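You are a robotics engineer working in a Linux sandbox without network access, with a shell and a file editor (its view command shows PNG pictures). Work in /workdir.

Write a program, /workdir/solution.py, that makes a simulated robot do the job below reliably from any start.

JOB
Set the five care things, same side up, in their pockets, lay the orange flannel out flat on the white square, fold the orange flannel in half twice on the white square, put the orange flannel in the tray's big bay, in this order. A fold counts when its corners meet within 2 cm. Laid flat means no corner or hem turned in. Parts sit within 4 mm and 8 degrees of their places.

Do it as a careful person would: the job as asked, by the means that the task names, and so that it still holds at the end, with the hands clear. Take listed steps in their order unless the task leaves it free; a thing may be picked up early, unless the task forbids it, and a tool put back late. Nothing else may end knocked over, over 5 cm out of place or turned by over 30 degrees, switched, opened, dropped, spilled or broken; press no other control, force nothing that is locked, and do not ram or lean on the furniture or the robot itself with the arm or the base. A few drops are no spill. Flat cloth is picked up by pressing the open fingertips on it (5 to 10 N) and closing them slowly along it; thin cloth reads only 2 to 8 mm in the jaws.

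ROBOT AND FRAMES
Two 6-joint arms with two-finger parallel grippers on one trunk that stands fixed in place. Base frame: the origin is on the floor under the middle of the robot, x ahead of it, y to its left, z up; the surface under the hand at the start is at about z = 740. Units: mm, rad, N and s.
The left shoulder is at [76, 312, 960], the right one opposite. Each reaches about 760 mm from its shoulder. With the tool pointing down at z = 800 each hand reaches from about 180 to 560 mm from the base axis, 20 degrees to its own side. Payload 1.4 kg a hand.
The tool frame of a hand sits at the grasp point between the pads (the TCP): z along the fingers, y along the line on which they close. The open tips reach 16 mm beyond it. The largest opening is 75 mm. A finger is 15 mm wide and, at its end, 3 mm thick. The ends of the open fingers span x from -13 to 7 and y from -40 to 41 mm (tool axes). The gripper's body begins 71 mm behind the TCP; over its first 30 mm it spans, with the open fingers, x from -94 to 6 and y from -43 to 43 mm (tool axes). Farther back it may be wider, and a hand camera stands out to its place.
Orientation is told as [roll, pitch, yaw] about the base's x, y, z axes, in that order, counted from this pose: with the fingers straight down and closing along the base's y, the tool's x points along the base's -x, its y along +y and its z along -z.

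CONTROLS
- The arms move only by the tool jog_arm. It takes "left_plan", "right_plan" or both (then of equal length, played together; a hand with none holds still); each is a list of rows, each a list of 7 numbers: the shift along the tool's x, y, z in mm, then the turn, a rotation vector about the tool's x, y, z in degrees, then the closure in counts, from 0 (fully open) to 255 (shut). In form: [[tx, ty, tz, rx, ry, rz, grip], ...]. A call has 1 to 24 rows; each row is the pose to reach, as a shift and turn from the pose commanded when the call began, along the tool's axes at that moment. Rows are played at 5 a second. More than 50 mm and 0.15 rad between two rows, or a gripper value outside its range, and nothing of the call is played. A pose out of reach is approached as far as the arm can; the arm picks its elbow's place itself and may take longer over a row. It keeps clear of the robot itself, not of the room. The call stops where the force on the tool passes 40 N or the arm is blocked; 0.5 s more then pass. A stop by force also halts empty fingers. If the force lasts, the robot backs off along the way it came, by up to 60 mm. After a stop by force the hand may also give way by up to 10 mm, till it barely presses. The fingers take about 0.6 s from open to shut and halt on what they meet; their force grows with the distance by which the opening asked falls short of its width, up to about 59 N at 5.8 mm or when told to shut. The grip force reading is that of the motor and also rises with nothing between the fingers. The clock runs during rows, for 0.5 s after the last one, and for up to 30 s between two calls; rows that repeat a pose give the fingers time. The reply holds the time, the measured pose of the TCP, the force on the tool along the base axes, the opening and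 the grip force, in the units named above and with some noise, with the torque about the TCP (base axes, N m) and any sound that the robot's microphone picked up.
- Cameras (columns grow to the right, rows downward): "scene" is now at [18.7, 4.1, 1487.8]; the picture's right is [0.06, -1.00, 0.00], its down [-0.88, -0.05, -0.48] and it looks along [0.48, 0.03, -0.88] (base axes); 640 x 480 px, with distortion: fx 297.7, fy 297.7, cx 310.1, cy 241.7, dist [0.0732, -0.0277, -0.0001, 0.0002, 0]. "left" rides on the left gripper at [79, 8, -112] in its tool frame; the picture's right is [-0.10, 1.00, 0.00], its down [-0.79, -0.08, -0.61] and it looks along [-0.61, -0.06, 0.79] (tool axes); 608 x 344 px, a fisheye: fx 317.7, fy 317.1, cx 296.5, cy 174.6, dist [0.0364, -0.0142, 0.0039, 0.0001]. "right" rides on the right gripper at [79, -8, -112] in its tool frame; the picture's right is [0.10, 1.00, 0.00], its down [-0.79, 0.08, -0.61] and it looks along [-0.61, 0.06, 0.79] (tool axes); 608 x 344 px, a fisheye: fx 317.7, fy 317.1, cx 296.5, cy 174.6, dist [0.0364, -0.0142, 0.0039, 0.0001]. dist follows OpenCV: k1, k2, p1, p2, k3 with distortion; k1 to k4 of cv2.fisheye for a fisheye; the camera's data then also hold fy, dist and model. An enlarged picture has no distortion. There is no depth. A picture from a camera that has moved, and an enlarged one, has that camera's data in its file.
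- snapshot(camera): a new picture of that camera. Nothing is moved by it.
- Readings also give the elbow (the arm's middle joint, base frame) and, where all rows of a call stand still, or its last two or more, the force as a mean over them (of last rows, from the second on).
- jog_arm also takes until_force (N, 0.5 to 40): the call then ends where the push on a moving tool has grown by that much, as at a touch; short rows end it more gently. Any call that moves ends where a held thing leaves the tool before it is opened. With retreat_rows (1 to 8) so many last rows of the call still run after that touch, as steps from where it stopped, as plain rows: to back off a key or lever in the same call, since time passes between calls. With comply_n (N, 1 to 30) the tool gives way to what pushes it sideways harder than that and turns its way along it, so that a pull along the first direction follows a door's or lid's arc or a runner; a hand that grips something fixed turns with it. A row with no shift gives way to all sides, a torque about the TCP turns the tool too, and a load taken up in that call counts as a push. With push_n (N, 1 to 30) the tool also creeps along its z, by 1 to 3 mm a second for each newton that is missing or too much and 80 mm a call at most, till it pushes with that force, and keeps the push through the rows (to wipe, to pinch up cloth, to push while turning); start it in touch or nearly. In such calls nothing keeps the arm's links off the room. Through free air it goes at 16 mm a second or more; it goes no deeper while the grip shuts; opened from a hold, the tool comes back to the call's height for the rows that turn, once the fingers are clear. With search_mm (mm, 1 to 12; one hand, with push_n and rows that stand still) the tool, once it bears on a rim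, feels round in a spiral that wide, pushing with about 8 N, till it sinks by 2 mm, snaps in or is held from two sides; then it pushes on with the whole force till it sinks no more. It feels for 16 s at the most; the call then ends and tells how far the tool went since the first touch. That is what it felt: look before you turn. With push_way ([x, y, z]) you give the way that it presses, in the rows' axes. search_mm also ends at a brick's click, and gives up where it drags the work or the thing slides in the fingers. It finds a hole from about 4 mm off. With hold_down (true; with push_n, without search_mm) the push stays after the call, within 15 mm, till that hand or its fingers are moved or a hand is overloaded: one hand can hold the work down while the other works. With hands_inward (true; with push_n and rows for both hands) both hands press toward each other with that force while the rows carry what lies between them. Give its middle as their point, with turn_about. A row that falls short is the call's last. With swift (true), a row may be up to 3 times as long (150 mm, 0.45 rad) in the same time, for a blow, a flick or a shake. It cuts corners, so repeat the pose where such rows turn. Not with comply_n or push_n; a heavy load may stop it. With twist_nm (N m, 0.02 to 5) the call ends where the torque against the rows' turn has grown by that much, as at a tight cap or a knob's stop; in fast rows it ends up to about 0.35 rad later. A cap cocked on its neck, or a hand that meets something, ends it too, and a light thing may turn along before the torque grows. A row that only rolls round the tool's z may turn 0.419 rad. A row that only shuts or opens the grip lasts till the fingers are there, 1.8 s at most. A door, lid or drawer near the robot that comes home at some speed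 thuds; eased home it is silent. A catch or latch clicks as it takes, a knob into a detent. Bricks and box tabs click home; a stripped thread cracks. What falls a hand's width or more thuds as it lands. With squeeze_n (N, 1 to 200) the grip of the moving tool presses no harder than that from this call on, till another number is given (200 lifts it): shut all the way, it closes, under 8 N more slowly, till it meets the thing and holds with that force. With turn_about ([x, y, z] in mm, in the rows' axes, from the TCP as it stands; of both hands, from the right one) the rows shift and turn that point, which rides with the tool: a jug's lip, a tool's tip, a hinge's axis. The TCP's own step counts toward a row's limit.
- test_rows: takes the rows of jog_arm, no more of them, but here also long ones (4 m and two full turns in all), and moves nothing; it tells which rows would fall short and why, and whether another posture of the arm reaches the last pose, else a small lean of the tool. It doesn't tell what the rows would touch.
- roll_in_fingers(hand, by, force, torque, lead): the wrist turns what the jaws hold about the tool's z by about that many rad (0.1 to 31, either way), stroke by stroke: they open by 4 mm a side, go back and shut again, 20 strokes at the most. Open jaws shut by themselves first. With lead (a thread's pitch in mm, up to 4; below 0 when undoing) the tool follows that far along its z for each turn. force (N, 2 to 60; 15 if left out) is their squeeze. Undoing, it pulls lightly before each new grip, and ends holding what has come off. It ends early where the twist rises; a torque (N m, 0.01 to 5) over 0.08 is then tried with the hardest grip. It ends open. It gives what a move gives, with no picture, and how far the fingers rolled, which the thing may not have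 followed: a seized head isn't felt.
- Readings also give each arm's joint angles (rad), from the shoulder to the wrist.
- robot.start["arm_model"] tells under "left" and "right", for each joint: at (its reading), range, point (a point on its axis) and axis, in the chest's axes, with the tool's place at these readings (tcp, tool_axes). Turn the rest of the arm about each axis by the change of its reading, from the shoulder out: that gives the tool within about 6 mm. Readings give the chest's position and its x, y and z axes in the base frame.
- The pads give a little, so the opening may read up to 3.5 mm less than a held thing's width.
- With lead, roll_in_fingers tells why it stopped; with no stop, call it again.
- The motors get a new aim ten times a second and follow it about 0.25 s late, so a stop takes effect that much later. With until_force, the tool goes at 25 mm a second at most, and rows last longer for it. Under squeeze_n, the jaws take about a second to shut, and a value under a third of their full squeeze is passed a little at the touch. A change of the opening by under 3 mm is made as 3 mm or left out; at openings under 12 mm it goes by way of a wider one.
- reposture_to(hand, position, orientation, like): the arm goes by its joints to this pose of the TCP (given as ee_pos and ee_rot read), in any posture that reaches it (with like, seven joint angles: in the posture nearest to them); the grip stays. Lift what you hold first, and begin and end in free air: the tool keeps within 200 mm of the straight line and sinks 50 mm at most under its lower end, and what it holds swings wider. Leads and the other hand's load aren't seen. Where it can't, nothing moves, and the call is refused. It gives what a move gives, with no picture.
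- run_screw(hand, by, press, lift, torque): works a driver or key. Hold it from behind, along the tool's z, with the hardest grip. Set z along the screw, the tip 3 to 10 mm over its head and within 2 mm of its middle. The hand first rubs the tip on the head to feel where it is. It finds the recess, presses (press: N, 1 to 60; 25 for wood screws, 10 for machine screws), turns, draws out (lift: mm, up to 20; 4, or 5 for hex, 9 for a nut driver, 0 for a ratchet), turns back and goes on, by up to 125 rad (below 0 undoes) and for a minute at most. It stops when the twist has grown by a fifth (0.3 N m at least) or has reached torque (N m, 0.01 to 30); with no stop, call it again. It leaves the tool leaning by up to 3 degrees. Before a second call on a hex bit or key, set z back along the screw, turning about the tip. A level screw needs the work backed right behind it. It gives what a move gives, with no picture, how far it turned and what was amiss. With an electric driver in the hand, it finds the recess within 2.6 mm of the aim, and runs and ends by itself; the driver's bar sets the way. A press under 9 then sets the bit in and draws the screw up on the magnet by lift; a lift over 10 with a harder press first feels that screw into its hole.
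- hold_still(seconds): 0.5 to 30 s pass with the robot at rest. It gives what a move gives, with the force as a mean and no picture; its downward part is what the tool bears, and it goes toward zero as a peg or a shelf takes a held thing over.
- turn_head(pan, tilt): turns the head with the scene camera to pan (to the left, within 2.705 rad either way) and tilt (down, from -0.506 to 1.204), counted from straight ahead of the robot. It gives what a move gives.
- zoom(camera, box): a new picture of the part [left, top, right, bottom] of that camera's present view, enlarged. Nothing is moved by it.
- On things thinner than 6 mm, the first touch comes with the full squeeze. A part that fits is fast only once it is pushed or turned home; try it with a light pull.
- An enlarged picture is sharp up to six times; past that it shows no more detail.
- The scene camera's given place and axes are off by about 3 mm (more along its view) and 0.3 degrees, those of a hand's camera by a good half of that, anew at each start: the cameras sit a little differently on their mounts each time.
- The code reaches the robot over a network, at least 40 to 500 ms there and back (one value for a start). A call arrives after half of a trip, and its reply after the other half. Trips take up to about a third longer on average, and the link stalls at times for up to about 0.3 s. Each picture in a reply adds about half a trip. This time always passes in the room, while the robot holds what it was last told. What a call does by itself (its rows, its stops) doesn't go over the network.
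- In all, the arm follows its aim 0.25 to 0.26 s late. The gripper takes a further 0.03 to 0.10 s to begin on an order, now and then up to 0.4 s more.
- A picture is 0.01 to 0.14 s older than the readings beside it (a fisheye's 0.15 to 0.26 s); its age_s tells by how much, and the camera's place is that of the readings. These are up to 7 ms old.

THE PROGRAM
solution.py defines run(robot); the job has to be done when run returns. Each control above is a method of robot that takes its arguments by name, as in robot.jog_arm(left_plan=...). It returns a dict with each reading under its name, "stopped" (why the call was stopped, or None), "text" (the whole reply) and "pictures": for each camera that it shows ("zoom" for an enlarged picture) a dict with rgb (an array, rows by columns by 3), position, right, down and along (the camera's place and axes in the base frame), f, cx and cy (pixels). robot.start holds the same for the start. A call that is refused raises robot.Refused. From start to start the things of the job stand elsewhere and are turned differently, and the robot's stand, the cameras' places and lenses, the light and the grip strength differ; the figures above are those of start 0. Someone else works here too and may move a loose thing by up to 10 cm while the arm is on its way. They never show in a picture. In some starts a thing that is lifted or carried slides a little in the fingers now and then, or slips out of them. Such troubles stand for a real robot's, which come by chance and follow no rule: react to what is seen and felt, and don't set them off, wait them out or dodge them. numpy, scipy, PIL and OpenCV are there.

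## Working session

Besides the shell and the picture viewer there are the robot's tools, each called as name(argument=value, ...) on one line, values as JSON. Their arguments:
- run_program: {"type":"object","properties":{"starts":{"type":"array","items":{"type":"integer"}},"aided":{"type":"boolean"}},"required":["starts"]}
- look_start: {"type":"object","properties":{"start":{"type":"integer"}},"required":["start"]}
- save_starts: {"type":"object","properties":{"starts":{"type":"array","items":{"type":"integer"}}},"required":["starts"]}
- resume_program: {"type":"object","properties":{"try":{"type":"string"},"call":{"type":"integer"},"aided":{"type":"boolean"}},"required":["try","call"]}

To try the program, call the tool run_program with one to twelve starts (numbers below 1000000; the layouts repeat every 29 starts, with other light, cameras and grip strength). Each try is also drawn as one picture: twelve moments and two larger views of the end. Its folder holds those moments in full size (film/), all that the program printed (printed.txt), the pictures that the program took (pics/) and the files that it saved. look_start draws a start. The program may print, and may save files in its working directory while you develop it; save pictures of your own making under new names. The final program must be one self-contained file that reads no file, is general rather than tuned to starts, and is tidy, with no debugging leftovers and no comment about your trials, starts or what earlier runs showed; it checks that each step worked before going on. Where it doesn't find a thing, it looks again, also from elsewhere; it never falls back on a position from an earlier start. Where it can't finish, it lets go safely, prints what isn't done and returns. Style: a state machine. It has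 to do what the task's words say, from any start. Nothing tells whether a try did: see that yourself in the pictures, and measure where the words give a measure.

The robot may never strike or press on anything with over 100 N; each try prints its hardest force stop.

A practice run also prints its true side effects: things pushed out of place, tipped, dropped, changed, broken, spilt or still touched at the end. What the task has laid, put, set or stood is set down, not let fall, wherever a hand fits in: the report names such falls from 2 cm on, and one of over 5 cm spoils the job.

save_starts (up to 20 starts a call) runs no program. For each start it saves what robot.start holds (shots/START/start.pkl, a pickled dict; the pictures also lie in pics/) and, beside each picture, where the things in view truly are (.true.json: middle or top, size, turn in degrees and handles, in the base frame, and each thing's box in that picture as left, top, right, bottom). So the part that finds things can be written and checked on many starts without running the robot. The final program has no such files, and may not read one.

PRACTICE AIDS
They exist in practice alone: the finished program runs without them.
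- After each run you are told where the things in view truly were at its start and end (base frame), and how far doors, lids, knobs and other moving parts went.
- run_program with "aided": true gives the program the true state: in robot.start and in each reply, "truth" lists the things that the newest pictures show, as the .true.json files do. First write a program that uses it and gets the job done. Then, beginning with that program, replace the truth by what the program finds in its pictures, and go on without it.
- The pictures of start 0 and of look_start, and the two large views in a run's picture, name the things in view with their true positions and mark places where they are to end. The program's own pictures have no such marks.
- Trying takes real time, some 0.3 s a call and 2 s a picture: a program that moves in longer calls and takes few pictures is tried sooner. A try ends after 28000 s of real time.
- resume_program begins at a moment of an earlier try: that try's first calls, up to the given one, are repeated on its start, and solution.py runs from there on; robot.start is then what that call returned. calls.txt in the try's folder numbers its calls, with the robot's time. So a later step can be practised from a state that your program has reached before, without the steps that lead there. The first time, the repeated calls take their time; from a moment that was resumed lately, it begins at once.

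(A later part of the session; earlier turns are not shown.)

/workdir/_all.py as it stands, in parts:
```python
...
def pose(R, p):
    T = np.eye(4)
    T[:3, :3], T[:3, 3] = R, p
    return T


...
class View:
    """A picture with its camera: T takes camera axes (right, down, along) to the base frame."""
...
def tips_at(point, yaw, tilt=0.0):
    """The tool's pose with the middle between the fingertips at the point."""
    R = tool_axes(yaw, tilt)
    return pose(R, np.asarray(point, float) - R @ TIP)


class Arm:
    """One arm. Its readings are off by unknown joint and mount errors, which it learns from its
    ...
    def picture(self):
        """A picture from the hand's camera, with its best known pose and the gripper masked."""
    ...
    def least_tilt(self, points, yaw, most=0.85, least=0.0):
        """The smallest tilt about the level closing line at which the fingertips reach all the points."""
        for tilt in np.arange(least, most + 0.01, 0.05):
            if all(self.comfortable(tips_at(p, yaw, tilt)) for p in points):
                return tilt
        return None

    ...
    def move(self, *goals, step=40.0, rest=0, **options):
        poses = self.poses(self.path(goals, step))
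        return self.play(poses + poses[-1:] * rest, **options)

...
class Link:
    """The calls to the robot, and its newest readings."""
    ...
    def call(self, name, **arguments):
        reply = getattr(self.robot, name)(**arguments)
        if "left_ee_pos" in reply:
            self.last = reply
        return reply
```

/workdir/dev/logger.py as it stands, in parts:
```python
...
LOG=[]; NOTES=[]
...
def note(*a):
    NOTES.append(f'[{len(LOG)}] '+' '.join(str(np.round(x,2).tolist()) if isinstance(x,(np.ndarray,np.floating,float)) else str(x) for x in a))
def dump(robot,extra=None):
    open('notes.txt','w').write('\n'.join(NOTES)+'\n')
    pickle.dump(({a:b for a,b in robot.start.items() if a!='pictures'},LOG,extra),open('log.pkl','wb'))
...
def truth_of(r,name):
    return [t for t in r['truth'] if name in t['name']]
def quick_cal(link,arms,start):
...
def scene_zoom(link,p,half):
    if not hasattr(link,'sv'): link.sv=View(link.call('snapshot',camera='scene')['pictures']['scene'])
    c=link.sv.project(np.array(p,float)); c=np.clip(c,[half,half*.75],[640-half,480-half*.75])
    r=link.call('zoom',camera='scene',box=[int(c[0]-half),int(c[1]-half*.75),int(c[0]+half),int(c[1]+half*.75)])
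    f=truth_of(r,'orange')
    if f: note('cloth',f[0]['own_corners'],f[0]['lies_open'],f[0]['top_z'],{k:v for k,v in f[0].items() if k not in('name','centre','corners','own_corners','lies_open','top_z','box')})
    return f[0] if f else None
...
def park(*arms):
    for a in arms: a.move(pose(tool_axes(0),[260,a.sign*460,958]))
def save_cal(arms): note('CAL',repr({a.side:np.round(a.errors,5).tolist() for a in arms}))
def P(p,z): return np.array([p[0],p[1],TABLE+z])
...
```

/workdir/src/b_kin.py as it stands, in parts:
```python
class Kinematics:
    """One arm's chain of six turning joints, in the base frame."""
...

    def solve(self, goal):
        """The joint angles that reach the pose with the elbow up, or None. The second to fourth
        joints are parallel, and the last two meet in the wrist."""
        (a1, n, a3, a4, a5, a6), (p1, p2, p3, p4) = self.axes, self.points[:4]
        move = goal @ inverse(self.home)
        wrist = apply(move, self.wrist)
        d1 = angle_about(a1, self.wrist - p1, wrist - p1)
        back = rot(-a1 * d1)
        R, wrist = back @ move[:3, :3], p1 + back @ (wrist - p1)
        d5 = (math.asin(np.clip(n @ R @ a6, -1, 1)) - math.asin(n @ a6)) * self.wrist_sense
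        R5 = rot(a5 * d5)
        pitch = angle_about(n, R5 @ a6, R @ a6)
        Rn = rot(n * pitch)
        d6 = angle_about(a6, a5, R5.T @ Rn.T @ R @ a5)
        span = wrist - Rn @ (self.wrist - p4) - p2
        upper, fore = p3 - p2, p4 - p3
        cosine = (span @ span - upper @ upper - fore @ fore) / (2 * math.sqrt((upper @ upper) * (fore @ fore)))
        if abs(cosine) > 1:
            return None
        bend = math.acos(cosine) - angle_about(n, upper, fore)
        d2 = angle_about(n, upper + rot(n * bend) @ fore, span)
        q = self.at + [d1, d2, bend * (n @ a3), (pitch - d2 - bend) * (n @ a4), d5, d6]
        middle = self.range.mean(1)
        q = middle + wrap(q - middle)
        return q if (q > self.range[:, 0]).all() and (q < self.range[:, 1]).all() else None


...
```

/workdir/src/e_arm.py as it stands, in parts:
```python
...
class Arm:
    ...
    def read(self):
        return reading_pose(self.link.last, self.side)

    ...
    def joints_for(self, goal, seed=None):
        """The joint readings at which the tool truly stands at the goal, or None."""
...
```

```bash
cd /workdir && cat src/c_edges.py src/d_shapes.py
```

```text
class Edges:
    """Sample points along a thing's edges. Across each edge, the feature named by `kind` falls
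    toward the side that `out` points to."""

    def __init__(self, points=None, tangents=None, out=None, kind=None):
        self.points = np.zeros((0, 3)) if points is None else np.asarray(points, float)
        shape = self.points.shape
        self.tangents = np.zeros(shape) if tangents is None else np.broadcast_to(tangents, shape)
        self.out = np.zeros(shape) if out is None else np.broadcast_to(out, shape)
        self.kind = np.broadcast_to(0 if kind is None else kind, shape[:1])

    def __add__(self, other):
        return Edges(*[np.concatenate([getattr(self, k), getattr(other, k)])
                       for k in ("points", "tangents", "out", "kind")])

    def __getitem__(self, keep):
        return Edges(self.points[keep], self.tangents[keep], self.out[keep], self.kind[keep])

    def __len__(self):
        return len(self.points)

    def moved(self, T):
        R = T[:3, :3].T
        return Edges(apply(T, self.points), self.tangents @ R, self.out @ R, self.kind)

    def flipped(self):
        return Edges(self.points, self.tangents, -self.out, self.kind)


WARM, BRIGHT, ANY = 0, 1, 2


def circle_edges(x, y, z, radius, kind, step=3.0):
    a = np.linspace(0, 2 * math.pi, max(12, int(2 * math.pi * radius / step)), endpoint=False)
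    out = np.stack([np.cos(a), np.sin(a), 0 * a], 1)
    return Edges(out * radius + [x, y, z], np.cross(UP, out), out, kind)


def line_edges(a, b, out, kind, step=3.0):
    a, b = np.asarray(a, float), np.asarray(b, float)
    n = max(2, int(np.linalg.norm(b - a) / step))
    return Edges(a + (b - a) * ((np.arange(n) + 0.5) / n)[:, None], unit(b - a), out, kind)


def box_edges(x, y, z, length, width, kind, trim=2.0, step=3.0):
    edges = Edges()
    a, b = length / 2, width / 2
    for s in (-1, 1):
        edges += line_edges([x + s * a, y - b + trim, z], [x + s * a, y + b - trim, z], [s, 0, 0], kind, step)
        edges += line_edges([x - a + trim, y + s * b, z], [x + a - trim, y + s * b, z], [0, s, 0], kind, step)
    return edges


def features(view):
    """Warmth (red against blue) and log brightness of a picture."""
    if not hasattr(view, "layers"):
        rgb = cv2.GaussianBlur(view.rgb.astype(np.float32), (0, 0), 0.6) + 6.0
        warm = (rgb[..., 0] - rgb[..., 2]) / (rgb[..., 0] + rgb[..., 2])
        view.layers = np.dstack([warm, np.log(rgb.mean(2))])
    return view.layers


def sample(image, pixels, border=cv2.BORDER_REPLICATE):
    flat = np.ascontiguousarray(pixels, np.float32).reshape(-1, 2)
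    spare = -len(flat) % 1000
    flat = np.vstack([flat, np.zeros((spare, 2), np.float32)]).reshape(-1, 1000, 2)
    values = cv2.remap(image, flat, None, cv2.INTER_LINEAR, borderMode=border)
    values = values.reshape(-1, *image.shape[2:])
    return values[:len(values) - spare].reshape(*pixels.shape[:-1], *image.shape[2:])


def match_edges(view, edges, reach, hidden=None, T=None):
    """Where each sample's edge lies in the picture, within about `reach` pixels:
    the samples in sight, their target pixels, their normals and their weights (0 to 1)."""
    px = view.project(edges.points, T)
    along = view.project(edges.points + 0.5 * edges.tangents, T) - px
    along /= np.maximum(np.linalg.norm(along, axis=1, keepdims=True), 1e-9)
    normal = along[:, ::-1] * [1, -1]
    side = ((view.project(edges.points + 0.5 * edges.out, T) - px) * normal).sum(1)
    normal *= np.where(side < 0, -1, 1)[:, None]
    keep = view.inside(px, 4)
    if hidden is not None and keep.any():
        keep &= sample(hidden, px) == 0
    if not keep.any():
        return edges[keep], px[keep], normal[keep], np.zeros(0)
    edges, px, along, normal = edges[keep], px[keep], along[keep], normal[keep]
    step = max(0.5, reach / 8)
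    offsets = np.arange(-24, 25) * step if reach > 2 else np.arange(-14, 15) * step
    line = px[:, None] + normal[:, None] * offsets[None, :, None]
    profile = sum(sample(features(view), line + along[:, None] * t) for t in (-1.6, 0, 1.6)) / 3
    fall = -ndimage.gaussian_filter1d(profile, 1.3, axis=1, order=1, mode="nearest") * 4
    strength = np.where((edges.kind == WARM)[:, None], fall[..., 0] / 0.10, fall[..., 1] / 0.10)
    strength = np.where((edges.kind == ANY)[:, None], np.hypot(fall[..., 0] / 0.10, fall[..., 1] / 0.15), strength)
    strength = np.maximum(strength, 0)
    left, middle, right = strength[:, :-2], strength[:, 1:-1], strength[:, 2:]
    peak = (middle > left) & (middle >= right)
    if hidden is not None:
        peak &= sample(hidden, line[:, 1:-1]) == 0
    peak &= view.inside(line[:, 1:-1], 2)
    where = offsets[1:-1] + step * 0.5 * (left - right) / np.minimum(left - 2 * middle + right, -1e-6) * peak
    vote = peak * middle ** 2 / (1 + middle ** 2) * np.exp(-0.5 * (where / reach) ** 2)
    best = (vote * (1 + np.minimum(middle, 4))).argmax(1)
    rows = np.arange(len(best))
    return edges, px + normal * where[rows, best][:, None], normal, vote[rows, best]


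def fit_edges(views, place, x, prior, reaches, noise=1.0):
    """Fit the numbers x so that edges lie on their pictures.

    views: (view, function of the thing's pose and the camera's pose giving its edges, mask or None).
    place(x, i): the thing's pose and the camera's pose for view i.
    prior(x): residuals that hold x near what was expected.
    Gives x, its information matrix, the share of samples matched and their number."""
    x = np.array(x, float)
    info, share, count = np.zeros((len(x), len(x))), 0.0, 0
    for reach in reaches:
        found = []
        for i, (view, model, hidden) in enumerate(views):
            thing, camera = place(x, i)
            edges, target, normal, weight = match_edges(view, model(thing, camera).moved(thing), reach, hidden, camera)
            found.append((apply(inverse(thing), edges.points), target, normal, weight))

        def misfit(y):
            parts = []
            for i, (points, target, normal, _) in enumerate(found):
                thing, camera = place(y, i)
                parts.append(((views[i][0].project(apply(thing, points), camera) - target) * normal).sum(1))
            return np.concatenate(parts)

        weight = np.concatenate([f[3] for f in found])
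        count = len(weight)
        if count == 0:
            return x, info, 0.0, 0
        r, p = misfit(x), prior(x)
        steps = np.eye(len(x)) * 1e-4
        J = np.stack([(misfit(x + s) - r) / 1e-4 for s in steps], 1)
        P = np.stack([(prior(x + s) - p) / 1e-4 for s in steps], 1)
        scale = max(0.5 * reach, 0.5)
        change = np.zeros(len(x))
        for _ in range(4):
            w = weight / (1 + ((r + J @ change) / scale) ** 2) / max(noise, scale) ** 2
            info = J.T @ (J * w[:, None])
            change = -np.linalg.solve(info + P.T @ P + 1e-9 * np.eye(len(x)), J.T @ (w * r) + P.T @ p)
        x = x + change
        share = float(np.mean((np.abs(r + J @ change) < max(1.2, reach)) & (weight > 0.2)))
    return x, info, share, count


def nudged(T, x, about=None):
    """The pose T shifted by x[:3] and turned by x[3:] about a point (its own origin if none)."""
    about = T[:3, 3] if about is None else about
    R = rot(x[3:6])
    return pose(R @ T[:3, :3], about + R @ (T[:3, 3] - about) + x[:3])
TRAY_SIZE, TRAY_TOP, POCKET_DEPTH = (332.0, 220.0), 22.0, 12.5
BAY = (-66.0, 0.0, 184.0, 204.0)
ROUND_POCKETS = [(66.0, 69.0, 28.2), (66.0, 0.0, 22.8), (66.0, -69.0, 28.2)]
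BOX_POCKETS = [(133.0, 69.4, 37.0, 53.0), (133.0, -37.4, 39.0, 115.0)]
SQUARE_OUTER, SQUARE_INNER = 330.0, 316.0
FINGER = np.array([[6.5, 0, 16], [6.5, 3, 16], [-2, 0, 16], [-2, 3, 16], [-14, 0, 0], [-14, 5, 0],
                   [6.5, 0, -68], [6.5, 28, -68], [-62, 0, -68], [-62, 28, -68]], float)
PALM = np.array([[x, y, z] for x in (-94, 13) for y in (-66, 0, 66) for z in (-66, -100)], float)


def tray_rims():
    rims = Edges()
    for x, y, radius in ROUND_POCKETS:
        rims += circle_edges(x, y, TRAY_TOP, radius, BRIGHT)
    for x, y, length, width in BOX_POCKETS + [BAY]:
        rims += box_edges(x, y, TRAY_TOP, length, width, BRIGHT)
    return rims.flipped()


TRAY_RIMS = tray_rims()
TAPE = (box_edges(0, 0, 0, SQUARE_OUTER, SQUARE_OUTER, BRIGHT, step=6)
        + box_edges(0, 0, 0, SQUARE_INNER, SQUARE_INNER, BRIGHT, step=6).flipped())


def tray_edges(tray, camera):
    eye = apply(inverse(tray), camera[:3, 3])
    outline = box_edges(0, 0, TRAY_TOP, *TRAY_SIZE, WARM, trim=9)
    outline.points[((eye - outline.points) * outline.out).sum(1) > 0, 2] = 0
    return TRAY_RIMS + outline


def flat_pose(x, y, yaw, z=TABLE):
    return pose(rot_z(yaw), [x, y, z])


def yaw_of(T):
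    return math.atan2(T[1, 0], T[0, 0])


def cover(mask, view, points, grow=0, T=None):
    """Mark in the mask what the hull of these points hides."""
    T = view.T if T is None else T
    if (((points - T[:3, 3]) @ T[:3, 2]) < 5).any():
        return mask
    hull = cv2.convexHull(np.clip(view.project(points, T), -5000, 5000).round().astype(np.int32))
    cv2.fillConvexPoly(mask, hull, 255)
    if grow:
        cv2.polylines(mask, [hull], True, 255, 2 * grow)
    return mask


def gripper_mask(view, opening):
    """What the hand's own fingers and palm hide in its camera's picture."""
    mask = np.zeros(view.rgb.shape[:2], np.uint8)
    for s in (-1, 1):
        cover(mask, view, (FINGER + [0, opening / 2, 0]) * [1, s, 1], 5, view.mount)
    return cover(mask, view, PALM, 6, view.mount)
```

```bash
cd /workdir && cat src/e_arm.py; cat dev/mk.sh; cat dev/util.py
```

```text
class Trouble(Exception):
    """A step could not be done."""


def counts(opening):
    return float(np.clip(255 * (1 - opening / 75.0), 0, 255))


TIP = np.array([3.0, 0.0, 16.0])


def tips_at(point, yaw, tilt=0.0):
    """The tool's pose with the middle between the fingertips at the point."""
    R = tool_axes(yaw, tilt)
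    return pose(R, np.asarray(point, float) - R @ TIP)


class Arm:
    """One arm. Its readings are off by unknown joint and mount errors, which it learns from its
    camera; all poses given to it and by it are the corrected ones."""

    SPREAD = np.array([0.03] * 6 + [7.0] * 3 + [2.0] * 3 + [0.003] * 3)
    FRICTION = np.array([0.003, 0.009, 0.012, 0.013, 0.011, 0.012])

    def __init__(self, link, side):
        self.link, self.side = link, side
        self.sign = 1 if side == "left" else -1
        self.kin = Kinematics(link.last, side)
        self.errors = np.zeros(len(self.SPREAD))
        self.sightings = []
        self.aim = self.read()
        self.mount = inverse(self.aim) @ View(link.last["pictures"][side]).T
        self.grip = counts(self.opening)

    @property
    def opening(self):
        return self.link.last[self.side + "_opening"]

    @property
    def joints(self):
        return np.array(self.link.last[self.side + "_joint angles"])[self.kin.used]

    @property
    def force(self):
        last = self.link.last
        return np.array(last.get(self.side + "_mean force", last[self.side + "_contact_force"]))

    def read(self):
        return reading_pose(self.link.last, self.side)

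    def sag(self, q):
        """How the wrist gives under the gripper's weight."""
        T, points, axes = self.kin.chain(q)
        moments = (np.cross(points[5] + 40 * T[:3, 2] - points, -UP) * axes).sum(1)
        return moments * np.array([0, 0, 0, 8e-5, 4e-5, 0])

    def correction(self, q, errors, sag=None):
        sag = self.sag(q) if sag is None else sag
        return pose(np.eye(3), errors[6:9]) @ self.kin.forward(q + errors[:6] + sag) @ inverse(self.kin.forward(q))

    @property
    def tool(self):
        return self.correction(self.joints, self.errors) @ self.read()

    def true_mount(self, errors):
        return nudged(self.mount, errors[9:])

    def picture(self):
        """A picture from the hand's camera, with its best known pose and the gripper masked."""
        view = View(self.link.call("snapshot", camera=self.side)["pictures"][self.side])
        view.joints, view.read = self.joints, view.T @ inverse(self.mount)
        view.mount = self.mount
        view.hidden = gripper_mask(view, self.opening)
        self.place(view)
        return view

    def place(self, view):
        view.tool = self.correction(view.joints, self.errors) @ view.read
        view.T = view.tool @ self.true_mount(self.errors)

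    def learn(self, view, camera, info):
        """Take in a measured camera pose (info: its weight, for shifts and turns about the tool)."""
        spread = np.linalg.inv(info + 1e-6 * np.eye(6)) * 2 + np.diag([0.7] * 3 + [0.002] * 3) ** 2
        weight = np.linalg.cholesky(np.linalg.inv(spread)).T
        self.sightings.append((view.joints, self.sag(view.joints), view.read, camera, view.tool[:3, 3], weight))
        self.sightings = self.sightings[:8] + self.sightings[8:][-14:]
        for _ in range(2):
            info, pull = np.diag(self.SPREAD ** -2), -self.errors / self.SPREAD ** 2
            for q, sag, read, camera, about, weight in self.sightings:
                tool = self.correction(q, self.errors, sag) @ read
                expected = tool @ self.true_mount(self.errors)
                step = camera @ inverse(expected)
                miss = weight @ np.concatenate([apply(step, about) - about, rotvec(step[:3, :3])])
                R, lever = tool[:3, :3], about - expected[:3, 3]
                J = np.zeros((6, len(self.errors)))
                J[:, :6] = self.kin.jacobian(q + self.errors[:6])[1]
                J[:3, 6:9], J[:3, 9:12], J[3:, 12:] = np.eye(3), R, R
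                J[:3, 12:] = np.cross(R.T, lever).T
                J = weight @ J
                trust = 1 / (1 + miss @ miss / 36) if len(self.sightings) > 3 else 1.0
                info += trust * J.T @ J
                pull += trust * J.T @ miss
            self.errors = self.errors + np.linalg.solve(info, pull)

    def joints_for(self, goal, seed=None):
        """The joint readings at which the tool truly stands at the goal, or None."""
        shifted = pose(goal[:3, :3], goal[:3, 3] - self.errors[6:9])
        q = self.kin.solve(shifted, None if seed is None else seed + self.errors[:6])
        if q is None:
            return None
        q = q - self.errors[:6] - self.sag(q)
        return q if (q > self.kin.range[:, 0] + 0.01).all() and (q < self.kin.range[:, 1] - 0.01).all() else None

    def comfortable(self, goal, bend=0.62):
        """Whether the goal is in reach with room to spare in the elbow and the wrist."""
        q = self.joints_for(goal)
        return (q is not None and q[2] > bend
                and (q[3:] > self.kin.range[3:, 0] + 0.08).all() and (q[3:] < self.kin.range[3:, 1] - 0.08).all())

    def least_tilt(self, points, yaw, most=0.85, least=0.0):
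        """The smallest tilt about the level closing line at which the fingertips reach all the points."""
        for tilt in np.arange(least, most + 0.01, 0.05):
            if all(self.comfortable(tips_at(p, yaw, tilt)) for p in points):
                return tilt
        return None

    def aim_joints(self):
        q = self.kin.solve(self.aim, self.joints)
        return self.joints if q is None else q

    def path(self, goals, step, count=None):
        """Joint readings along straight lines through the goals, about `step` mm apart."""
        q0 = self.aim_joints()
        p0 = (self.correction(q0, self.errors) @ self.aim)[:3, 3]
        rows = []
        for goal in goals:
            q1 = self.joints_for(goal)
            if q1 is None:
                q1 = self.joints_for(goal, q0)
            if q1 is None:
                raise Trouble(f"the {self.side} hand does not reach {np.round(goal[:3, 3])}")
            turns = [self.kin.forward(q0 + (q1 - q0) * s)[:3, :3] for s in np.linspace(0, 1, 5)]
            turn = 4 * max(np.linalg.norm(rotvec(a.T @ b)) for a, b in zip(turns, turns[1:]))
            n = count or max(1, math.ceil(np.linalg.norm(goal[:3, 3] - p0) / step), math.ceil(turn / min(0.13, step / 200)))
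            for s in np.arange(1, n) / n:
                q = q0 + (q1 - q0) * s
                R = (self.correction(q, self.errors) @ self.kin.forward(q))[:3, :3]
                straight = self.joints_for(pose(R, p0 + (goal[:3, 3] - p0) * s), q)
                rows.append(q if straight is None else straight)
            rows.append(q1)
            q0, p0 = q1, goal[:3, 3]
        return rows

    def poses(self, path):
        """The poses to command for a path, split where a step would be too long for one row."""
        poses, q0, T0 = [], self.aim_joints(), self.aim
        for q in path:
            T = self.kin.forward(q)
            n = max(math.ceil(np.linalg.norm(T[:3, 3] - T0[:3, 3]) / 47),
                    math.ceil(np.linalg.norm(rotvec(T0[:3, :3].T @ T[:3, :3])) / 0.14))
            poses += [self.kin.forward(q0 + (q - q0) * i / n) for i in range(1, n)] + [T]
            q0, T0 = q, T
        return poses

    def rows(self, poses, grips=None):
        grips = [self.grip] * len(poses) if grips is None else grips
        steps = [inverse(self.aim) @ T for T in poses]
        return [[round(float(v), 3) for v in (*D[:3, 3], *np.degrees(rotvec(D[:3, :3])), g)] for D, g in zip(steps, grips)]

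    def play(self, poses, grips=None, **options):
        """Command the poses; gives the reason for a stop, if any."""
        return play(self.link, {self: (poses, grips)}, **options)

    def move(self, *goals, step=40.0, rest=0, **options):
        poses = self.poses(self.path(goals, step))
        return self.play(poses + poses[-1:] * rest, **options)

    def set_opening(self, opening, rows=1, rest=1, **options):
        grips = list(np.linspace(self.grip, counts(opening), rows + 1)[1:]) + [counts(opening)] * rest
        return self.play([self.aim] * len(grips), grips, **options)


def play(link, plans, **options):
    """Play the poses and grips of one arm or of both together, in as many calls as it takes."""
    length = max(len(poses) for poses, _ in plans.values())
    for first in range(0, length, 24):
        rows, ends = {}, {}
        for arm, (poses, grips) in plans.items():
            take = [min(i, len(poses) - 1) for i in range(first, min(length, first + 24))]
            rows[arm.side + "_plan"] = arm.rows([poses[i] for i in take], grips and [grips[i] for i in take])
            ends[arm] = poses[take[-1]]
        stopped = link.call("jog_arm", **rows, **options)["stopped"]
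        for arm, end in ends.items():
            arm.aim = arm.read() if stopped or "push_n" in options else end
            arm.grip = rows[arm.side + "_plan"][-1][6]
        if stopped:
            return stopped
    return None


class Link:
    """The calls to the robot, and its newest readings."""

    def __init__(self, robot):
        self.robot, self.last = robot, robot.start

    def call(self, name, **arguments):
        reply = getattr(self.robot, name)(**arguments)
        if "left_ee_pos" in reply:
            self.last = reply
        return reply
#!/bin/bash
cd /workdir; (for f in src/[a-y]_*.py; do cat $f; echo; echo; done; for f in "$@"; do cat $f; echo; done) > solution.py
python3 -m py_compile solution.py
import glob,json,pickle,sys,os
src=''.join(open(f).read()+'\n\n' for f in sorted(glob.glob('/workdir/src/[a-y]_*.py')))
exec(compile(src,'/workdir/_all.py','exec'))
open('/workdir/_all.py','w').write(src)
def loadpic(path):
    d=json.load(open(path+'.json'))
    d['rgb']=cv2.imread(path+'.png')[...,::-1].copy()
    return d
def save(name,rgb):
    cv2.imwrite('/workdir/v/'+name+'.png',np.ascontiguousarray(rgb[...,::-1]) if rgb.ndim==3 else rgb)
def ortho(view,c,yaw,w,h,z,s):
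    u,v=np.meshgrid((np.arange(int(w*s))+.5)/s-w/2,-((np.arange(int(h*s))+.5)/s-h/2))
    P=np.stack([u,v,0*u],-1)@rot_z(yaw).T+[c[0],c[1],z]
    px=view.project(P).astype(np.float32)
    return cv2.remap(view.rgb,px[...,0],px[...,1],cv2.INTER_CUBIC)
def grid(ims,n,size=None):
    if size: ims=[cv2.resize(i,size,interpolation=cv2.INTER_AREA) for i in ims]
    ims=list(ims)
    while len(ims)%n: ims.append(ims[0]*0)
    return np.vstack([np.hstack(ims[i:i+n]) for i in range(0,len(ims),n)])
```

```bash
cd /workdir && sed -n 1,135p dev/logger.py
```

```text
import pickle, io
LOG=[]; NOTES=[]
_call=Link.call
def _logged(self,name,**k):
    r=_call(self,name,**k)
    rec={a:b for a,b in r.items() if a!='pictures'}
    if r.get('pictures'):
        rec['pictures']={c:{a:b for a,b in p.items() if a!='rgb'} for c,p in r['pictures'].items()}
    LOG.append((name,k,rec))
    return r
Link.call=_logged
def note(*a):
    NOTES.append(f'[{len(LOG)}] '+' '.join(str(np.round(x,2).tolist()) if isinstance(x,(np.ndarray,np.floating,float)) else str(x) for x in a))
def dump(robot,extra=None):
    open('notes.txt','w').write('\n'.join(NOTES)+'\n')
    pickle.dump(({a:b for a,b in robot.start.items() if a!='pictures'},LOG,extra),open('log.pkl','wb'))
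def guarded(body):
    def run(robot):
        try: body(robot)
        except Exception:
            import traceback; note(traceback.format_exc()); print('EXC')
        finally: dump(robot)
    return run
def truth_of(r,name):
    return [t for t in r['truth'] if name in t['name']]
def quick_cal(link,arms,start):
    tr=truth_of(start,'tray')[0]; sq=truth_of(start,'square')[0]
    tray=flat_pose(*tr['centre'][:2],math.radians(tr['yaw'])); square=flat_pose(*sq['top'][:2],0)
    for arm in arms:
        c=(square if arm.sign>0 else tray)[:3,3]
        for yaw,tilt,dist,hh in[(0,0,150,170),(-0.9,0.0,130,130),(0.9,0.1,130,130),(0.2,0.4,160,110),(-0.4,-0.15,60,190)]:
            yaw=yaw-arm.sign*0.4
            T=pose(tool_axes(yaw,tilt),c-rot_z(yaw)@[dist*0.6,0,0]+[0,0,hh])
            if arm.joints_for(T) is None: note('skip'); continue
            arm.move(T,rest=4); v=arm.picture()
            model=lambda t,cam:TAPE.moved(square)+tray_edges(tray,cam).moved(tray)
            x,info,share,n=fit_edges([(v,model,v.hidden)],lambda x,i:(np.eye(4),nudged(v.T,x,v.tool[:3,3])),np.zeros(6),lambda x:x/np.array([8,8,8,.06,.06,.06]),[16,12,8,6,4,3,2,1.5,1,1] if not arm.sightings else [6,4,3,2,1.5,1,1])
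            arm.learn(v,nudged(v.T,x,v.tool[:3,3]),info)
            note(arm.side,x[:3],np.degrees(x[3:]),share,n)
        note('errors',np.degrees(arm.errors[:6]),arm.errors[6:12])
        arm.move(pose(tool_axes(0),[260,arm.sign*460,958]))
def scene_zoom(link,p,half):
    if not hasattr(link,'sv'): link.sv=View(link.call('snapshot',camera='scene')['pictures']['scene'])
    c=link.sv.project(np.array(p,float)); c=np.clip(c,[half,half*.75],[640-half,480-half*.75])
    r=link.call('zoom',camera='scene',box=[int(c[0]-half),int(c[1]-half*.75),int(c[0]+half),int(c[1]+half*.75)])
    f=truth_of(r,'orange')
    if f: note('cloth',f[0]['own_corners'],f[0]['lies_open'],f[0]['top_z'],{k:v for k,v in f[0].items() if k not in('name','centre','corners','own_corners','lies_open','top_z','box')})
    return f[0] if f else None
def together(link,goals,step=30,rest=0,grips=None,**o):
    n=max(len(a.path(g,step)) for a,g in goals.items())
    plans={}
    for a,g in goals.items():
        k=max(1,math.ceil(n/len(g)))
        ps=[a.kin.forward(q) for q in a.path(g,step,k)]
        plans[a]=(ps+ps[-1:]*rest,None)
    return play(link,plans,**o)
def st(a,tag): note(tag,a.side,str(a.link.last['stopped'])[:60],'tool',a.tool[:3,3],'F',a.force,'open',a.opening,a.link.last[a.side+'_grasp_force'])
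def park(*arms):
    for a in arms: a.move(pose(tool_axes(0),[260,a.sign*460,958]))
def save_cal(arms): note('CAL',repr({a.side:np.round(a.errors,5).tolist() for a in arms}))
def P(p,z): return np.array([p[0],p[1],TABLE+z])
def tip(a): return apply(a.tool,TIP)
class Lab:
    def __init__(s,robot):
        s.start={a:b for a,b in robot.start.items() if a!="pictures"}; s.robot=robot; s.link=link=Link(robot); s.L,s.R=Arm(link,'left'),Arm(link,'right')
        quick_cal(link,[s.L,s.R],robot.start)
        s.sq=np.array(truth_of(robot.start,'square')[0]['top'],float)
        NOTES.clear()
    def look(s,at=None):
        f=scene_zoom(s.link,s.sq if at is None else at,85); return np.array(f['own_corners'])
    def drag(s,strokes,push=4,opening=8):
        tilt={a:a.least_tilt([P(p,0),P(q,0)],y) for a,(p,q,y) in strokes.items()}
        G=lambda a,k,z:tips_at(P(strokes[a][k],z),strokes[a][2],tilt[a])
        for a in strokes: a.grip=counts(opening)
        together(s.link,{a:[G(a,0,70)] for a in strokes},step=45)
        together(s.link,{a:[G(a,0,5)] for a in strokes},step=15,rest=2)
        play(s.link,{a:([a.aim]*6,None) for a in strokes},push_n=push)
        together(s.link,{a:[G(a,1,tip(a)[2]-TABLE)] for a in strokes},step=8,rest=3,push_n=push)
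        for a in strokes: st(a,'drag')
        together(s.link,{a:[tips_at(tip(a)+[0,0,70],strokes[a][2],tilt[a])] for a in strokes},step=15)
    def flatten(s):
        C=s.look(); u=unit(C[3]-C[0]); w=np.cross(u,UP); L,R=s.L,s.R
        s.drag({L:(C[3]-18*u+18*w,s.sq+[-107,107,0],0),R:(C[0]+18*u+18*w,s.sq+[-107,-107,0],.4)})
        park(L,R)
    def pinch(s,spots,opening=30,push=7,rows=10):
        for a in spots: a.grip=counts(opening)
        together(s.link,{a:[tips_at(P(p,60),y,t)] for a,(p,y,t) in spots.items()},step=45)
        together(s.link,{a:[tips_at(P(p,5),y,t)] for a,(p,y,t) in spots.items()},step=12,rest=2)
        play(s.link,{a:([a.aim]*8,None) for a in spots},push_n=push)
        for _ in range(4):
            n=max(2,int(rows*max(a.opening for a in spots)/opening))
            if not play(s.link,{a:([a.aim]*(n+3),list(np.linspace(counts(a.opening),255,n))+[255]*3) for a in spots},push_n=push): break
        for a in spots: st(a,'pinch')
    def snap(s,*arms):
        for a in arms: s.link.call('snapshot',camera=a.side)
import os,re
def start_no():
    m=re.search(r'start(\d+)',os.getcwd()); return int(m.group(1)) if m else -1
def flat2(b):
    L,R=b.L,b.R
    b.flatten(); C=b.look()
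    m=C.mean(0); ins=lambda i,d:C[i]+unit(m-C[i])*d
    b.drag({L:(ins(2,45),ins(2,25),-0.6),R:(ins(0,45),ins(0,20),0.9)}); park(L,R); return b.look()
def fold(b,spec,opening,push=7,height=95,end_z=8,rel=30,back=None,show=True):
    """spec: arm -> (from, to, yaw0, yaw1)"""
    link=b.link
    t0={a:a.least_tilt([P(s[0],0),P(s[0],60)],s[2]) for a,s in spec.items()}
    t1={a:a.least_tilt([P(s[1],0),P(s[1],60)],s[3]) for a,s in spec.items()}
    note('tilts',list(t0.values()),list(t1.values()))
    b.pinch({a:(s[0],s[2],t0[a]) for a,s in spec.items()},opening,push,14)
    def at(a,s):
        p,q,y0,y1=spec[a]; k=(1-math.cos(math.pi*s))/2
        return tips_at(P(p+(q-p)*k,end_z*s+height*math.sin(math.pi*s)),y0+(y1-y0)*k,t0[a]+(t1[a]-t0[a])*k)
    together(link,{a:[at(a,s) for s in np.linspace(.1,1,10)] for a in spec},step=14,rest=2)
    for a in spec: st(a,'over')
    if show: b.snap(*spec)
    b.look()
    play(link,{a:([a.aim]*6,list(np.linspace(255,counts(rel),4))+[counts(rel)]*2) for a in spec})
    together(link,{a:[tips_at(tip(a)+unit(s[1]-s[0])*(back or 0)+[0,0,70],s[3],t1[a])] for a,s in spec.items()},step=12)
    park(*spec); return b.look()

def carry(link,goals,**o):
    for _ in range(3):
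        r=together(link,goals,**o)
        if not r: return
        note('STOP',r[:80]); return
def airfold(b,spec,start,way,opening,lift=150,length=125,push=7,tilt=0.0,extra=0,rel=30,show=True,endz=6):
    """spec: arm -> (point, yaw); start: shift of the hanging line at touch down"""
    link=b.link
    ends={a:p+start+way*(length+extra) for a,(p,y) in spec.items()}
    t={a:a.least_tilt([P(p,0),P(p,lift),P(p+start,lift),P(ends[a],0)],y,least=tilt) for a,(p,y) in spec.items()}
    note('tilts',list(t.values()))
    b.pinch({a:(p,y,t[a]) for a,(p,y) in spec.items()},opening,push,16)
    G=lambda a,d,z:tips_at(P(spec[a][0]+d,z),spec[a][1],t[a])
    carry(link,{a:[G(a,0,lift)] for a in spec},step=14,rest=2)
```

View /workdir/start0/pics/000_scene.png

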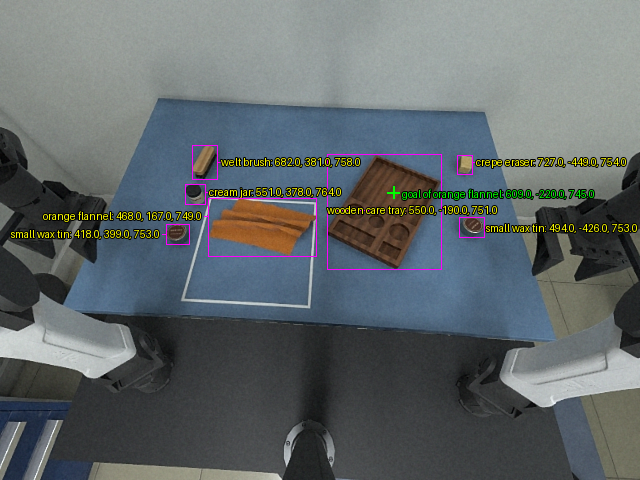

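```bash
cd /workdir && python3 - <<'E'
s=open('src/e_arm.py').read()
s=s.replace('''    def joints_for(self, goal, seed=None):''','''    def joints_for(self, goal):''')
s=s.replace("q = self.kin.solve(shifted, None if seed is None else seed + self.errors[:6])","q = self.kin.solve(shifted, 0.1)")
s=s.replace("q = self.kin.solve(self.aim, self.joints)","q = self.kin.solve(self.aim, 0.1)")
s=s.replace('''            if q1 is None:
                q1 = self.joints_for(goal, q0)
''','')
s=s.replace("p0 + (goal[:3, 3] - p0) * s), q)","p0 + (goal[:3, 3] - p0) * s))")
s=s.replace("return q if (q > self.kin.range[:, 0] + 0.01).all() and (q < self.kin.range[:, 1] - 0.01).all() else None","return q if q[2] > 0.3 and self.kin.within(q, 0.015) else None")
s=s.replace('''    FRICTION = np.array([0.003, 0.009, 0.012, 0.013, 0.011, 0.012])\n''','')
open('src/e_arm.py','w').write(s)
s=open('src/b_kin.py').read()
s=s.replace("def solve(self, goal):","def solve(self, goal, excess=0.0):")
s=s.replace("return q if (q > self.range[:, 0]).all() and (q < self.range[:, 1]).all() else None","""return q if self.within(q, -excess) else None

    def within(self, q, margin):
        return (q > self.range[:, 0] + margin).all() and (q < self.range[:, 1] - margin).all()""")
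open('src/b_kin.py','w').write(s)
E
cat > /tmp/t.py <<'E'
exec(open('/workdir/dev/util.py').read())
st=pickle.load(open('/workdir/shots/0/start.pkl','rb'))
k=Kinematics(st,'left'); print(k.range, k.points.round(0), k.home[:3,3].round(0))
for n in range(29):
    t=json.load(open(glob.glob(f'/workdir/shots/{n}/pics/*scene.true.json')[0]))['things']
    s=''
    for key in ['tray','square','tin','jar','brush','eraser']:
        for x in t:
            if key in x['name'] and 'goal' not in x['name']:
                c=x.get('centre',x.get('top')); s+=f" {key[:2]}({c[0]:.0f},{c[1]:.0f}"+(f",{x['yaw']:.0f}°" if key in('tray','brush','eraser') else '')+')'
    print(n,s)
E
python3 /tmp/t.py
```

```text
[[-2.58309  3.01942]
 [-1.53589  2.05949]
 [ 0.03491  3.05433]
 [-1.53589  1.53589]
 [ 0.03491  3.10669]
 [-2.05949  2.05949]] [[  60.  300.  919.]
 [  76.  312.  960.]
 [  93.  324. 1223.]
 [ 297.  471. 1198.]
 [ 329.  494. 1124.]
 [ 297.  471. 1089.]] [252. 471. 958.]
0  tr(550,-190,153°) tr(609,-220,153°) sq(397,180) ti(418,399) ti(494,-426) ja(551,378) br(682,381,80°) er(727,-449,77°)
1  tr(632,-210,157°) tr(693,-236,157°) sq(347,130) ti(622,489) ti(361,-400) ja(515,380) br(243,404,146°) er(477,-447,107°)
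2  tr(579,-243,110°) tr(602,-305,110°) sq(347,130) ti(482,351) ti(490,-526) ja(654,282) br(346,466,165°) er(350,-88,-168°)
3  tr(393,-189,90°) tr(393,-255,90°) sq(347,180) ti(714,284) ti(250,-471) ja(355,362) br(430,504,4°) er(557,-420,129°)
4  tr(354,-139,3°) tr(288,-142,3°) sq(347,130) ti(333,392) ti(594,-219) ja(470,468) br(637,397,140°) er(528,-440,-10°)
5  tr(527,-213,77°) tr(512,-278,77°) sq(397,130) ti(626,361) ti(321,-480) ja(358,399) br(445,363,-9°) er(456,-462,61°)
6  tr(347,-151,83°) tr(339,-217,83°) sq(347,180) ti(298,447) ti(663,-275) ja(620,274) br(548,495,-154°) er(304,-412,3°)
7  tr(425,-212,88°) tr(423,-278,88°) sq(397,130) ti(415,315) ti(615,-171) ja(647,378) br(440,446,92°) er(466,-430,151°)
8  tr(505,-206,168°) tr(570,-219,168°) sq(347,130) ti(583,397) ti(338,-497) ja(456,401) br(264,368,-24°) er(529,-412,-75°)
9  tr(401,-173,-176°) tr(467,-169,-176°) sq(347,180) ti(232,373) ti(695,-241) ja(305,494) br(493,462,127°) er(428,-472,159°)
10  tr(470,-234,-2°) tr(404,-232,-2°) sq(397,130) ti(578,304) ti(396,-542) ja(652,352) br(452,435,-118°) er(598,-394,88°)
11  tr(527,-175,115°) tr(554,-235,115°) sq(347,180) ti(450,448) ti(442,-459) ja(594,415) br(327,408,170°) er(648,-500,138°)
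12  tr(518,-250,177°) tr(584,-253,177°) sq(397,80) ti(393,280) ti(542,-612) ja(553,346) br(436,405,-51°) er(471,-457,101°)
13  tr(493,-165,-156°) tr(554,-138,-156°) sq(397,180) ti(672,387) ti(438,-421) ja(372,411) br(428,522,-73°) er(744,-374,64°)
14  tr(465,-184,180°) tr(531,-184,180°) sq(347,80) ti(496,286) ti(405,-391) ja(384,425) br(524,384,103°) er(540,-567,-115°)
15  tr(622,-261,1°) tr(556,-262,1°) sq(397,130) ti(664,293) ti(589,-452) ja(394,445) br(529,436,-124°) er(370,-285,175°)
16  tr(472,-304,179°) tr(538,-304,179°) sq(447,130) ti(686,302) ti(791,-205) ja(474,386) br(599,476,63°) er(498,-505,-74°)
17  tr(424,-185,1°) tr(358,-186,1°) sq(397,180) ti(569,519) ti(346,-372) ja(575,368) br(380,365,3°) er(463,-356,160°)
18  tr(617,-166,-157°) tr(678,-140,-157°) sq(347,180) ti(549,497) ti(380,-422) ja(531,377) br(397,518,170°) er(310,-133,103°)
19  tr(458,-107,173°) tr(523,-115,173°) sq(397,180) ti(571,559) ti(406,-428) ja(623,393) br(371,363,146°) er(468,-336,92°)
20  tr(580,-205,-94°) tr(584,-139,-94°) sq(347,130) ti(635,321) ti(351,-519) ja(526,343) br(322,322,142°) er(411,-199,59°)
21  tr(577,-174,11°) tr(512,-187,11°) sq(347,130) ti(626,493) ti(304,-421) ja(570,336) br(399,365,-139°) er(405,-410,149°)
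22  tr(670,-215,-146°) tr(725,-178,-146°) sq(347,130) ti(404,314) ti(305,-264) ja(257,312) br(380,483,28°) er(493,-552,146°)
23  tr(415,-196,179°) tr(481,-196,179°) sq(397,130) ti(336,368) ti(702,-380) ja(523,405) br(696,422,-103°) er(580,-559,-166°)
24  tr(540,-171,-33°) tr(484,-135,-33°) sq(347,180) ti(487,498) ti(604,-457) ja(365,398) br(722,287,-65°) er(360,-453,97°)
25  tr(444,-216,-8°) tr(378,-208,-8°) sq(347,130) ti(413,343) ti(366,-511) ja(503,371) br(638,272,12°) er(432,-399,-62°)
26  tr(490,-158,-4°) tr(425,-154,-4°) sq(397,180) ti(461,371) ti(496,-417) ja(363,403) br(657,371,114°) er(585,-507,12°)
27  tr(527,-218,-92°) tr(529,-152,-92°) sq(347,130) ti(622,516) ti(373,-490) ja(641,331) br(490,375,15°) er(259,-133,-40°)
28  tr(672,-240,169°) tr(737,-253,169°) sq(347,130) ti(417,384) ti(224,-191) ja(511,484) br(529,369,-73°) er(382,-487,148°)
```

```bash
cd /workdir && cat > dev/e12.py <<'E'
@guarded
def run(robot):
    link=Link(robot); L,R=Arm(link,'left'),Arm(link,'right')
    park(L,R)
    r=link.call('snapshot',camera='scene'); link.sv=View(r['pictures']['scene'])
    things=[t for t in r['truth'] if any(k in t['name'] for k in('tin','jar','brush','eraser')) and 'goal' not in t['name']]
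    for t in things: scene_zoom(link,t['centre'],53)
    scene_zoom(link,truth_of(r,'tray')[0]['centre'],90)
    scene_zoom(link,truth_of(r,'square')[0]['top'],100)
    quick_cal(link,[L,R],r)
    for t in things:
        c=np.array(t['centre']); a=L if c[1]>100 else R
        d=c[:2]-a.kin.foot; yaw=math.atan2(d[1],d[0])
        for h,dy in((100,0),(65,0.5)):
            tl=a.least_tilt([P(c,h),P(c,20)],yaw+dy)
            if tl is None: note('far',t['name']); continue
            T=tips_at(P(c,20),yaw+dy,tl); T[:3,3]+=[0,0,h-20]
            if h==100: a.move(pose(T[:3,:3],T[:3,3]+[0,0,15])) if a.joints_for(pose(T[:3,:3],T[:3,3]+[0,0,15])) is not None else None
            a.move(T,rest=4); v=a.picture(); note('PIC',t['name'],len(LOG),a.side,tl)
        a.move(tips_at(P(c,100),yaw+dy,tl)) if tl is not None else None
    save_cal([L,R])
    pickle.dump(things,open('things.pkl','wb'))
E
dev/mk.sh dev/logger.py dev/e12.py; cat dev/show.py; ls runs/004_start0 runs/004_start0/pics | head -30
```

```text
import sys,glob,cv2,numpy as np
run=sys.argv[1]
if run=='last': run=sorted(glob.glob('/workdir/runs/*/'))[-1]
else: run=glob.glob(f'/workdir/runs/{run}*/')[0]
pat=sys.argv[2]; sl=eval('np.s_['+(sys.argv[3] if len(sys.argv)>3 else ':')+']'); n=int(sys.argv[4]) if len(sys.argv)>4 else 2
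fs=sorted([f for p in pat.split(',') for f in glob.glob(run+f'pics/*{p}.png')],key=lambda f:int(f.split('/')[-1].split('_')[0]))[sl]
W=min(640,1320//n); ims=[]
H=max(int(cv2.imread(f).shape[0]*W/cv2.imread(f).shape[1]) for f in fs)
for f in fs:
    im=cv2.imread(f); k=min(W/im.shape[1],H/im.shape[0]); im=cv2.resize(im,None,fx=k,fy=k,interpolation=cv2.INTER_AREA)[:H,:W]
    im=np.clip(255*(im/255.)**0.8,0,255).astype(np.uint8)
    o=np.zeros((H,W,3),np.uint8); o[:im.shape[0],:im.shape[1]]=im
    cv2.putText(o,f.split('/')[-1][:-4],(4,16),0,.5,(0,255,255),1); ims.append(o)
while len(ims)%n: ims.append(ims[0]*0)
cv2.imwrite('/workdir/v/o.png',np.vstack([np.hstack(ims[i:i+n]) for i in range(0,len(ims),n)]))
runs/004_start0:
calls.txt
film
film.png
log.pkl
pics
printed.txt
solution.py

runs/004_start0/pics:
000_left.json
000_left.png
000_right.json
000_right.png
000_scene.json
000_scene.png
001_zoom.json
001_zoom.png
002_zoom.json
002_zoom.png
003_zoom.json
003_zoom.png
004_zoom.json
004_zoom.png
005_zoom.json
005_zoom.png
009_right.json
009_right.png
010_zoom.json
010_zoom.png
```

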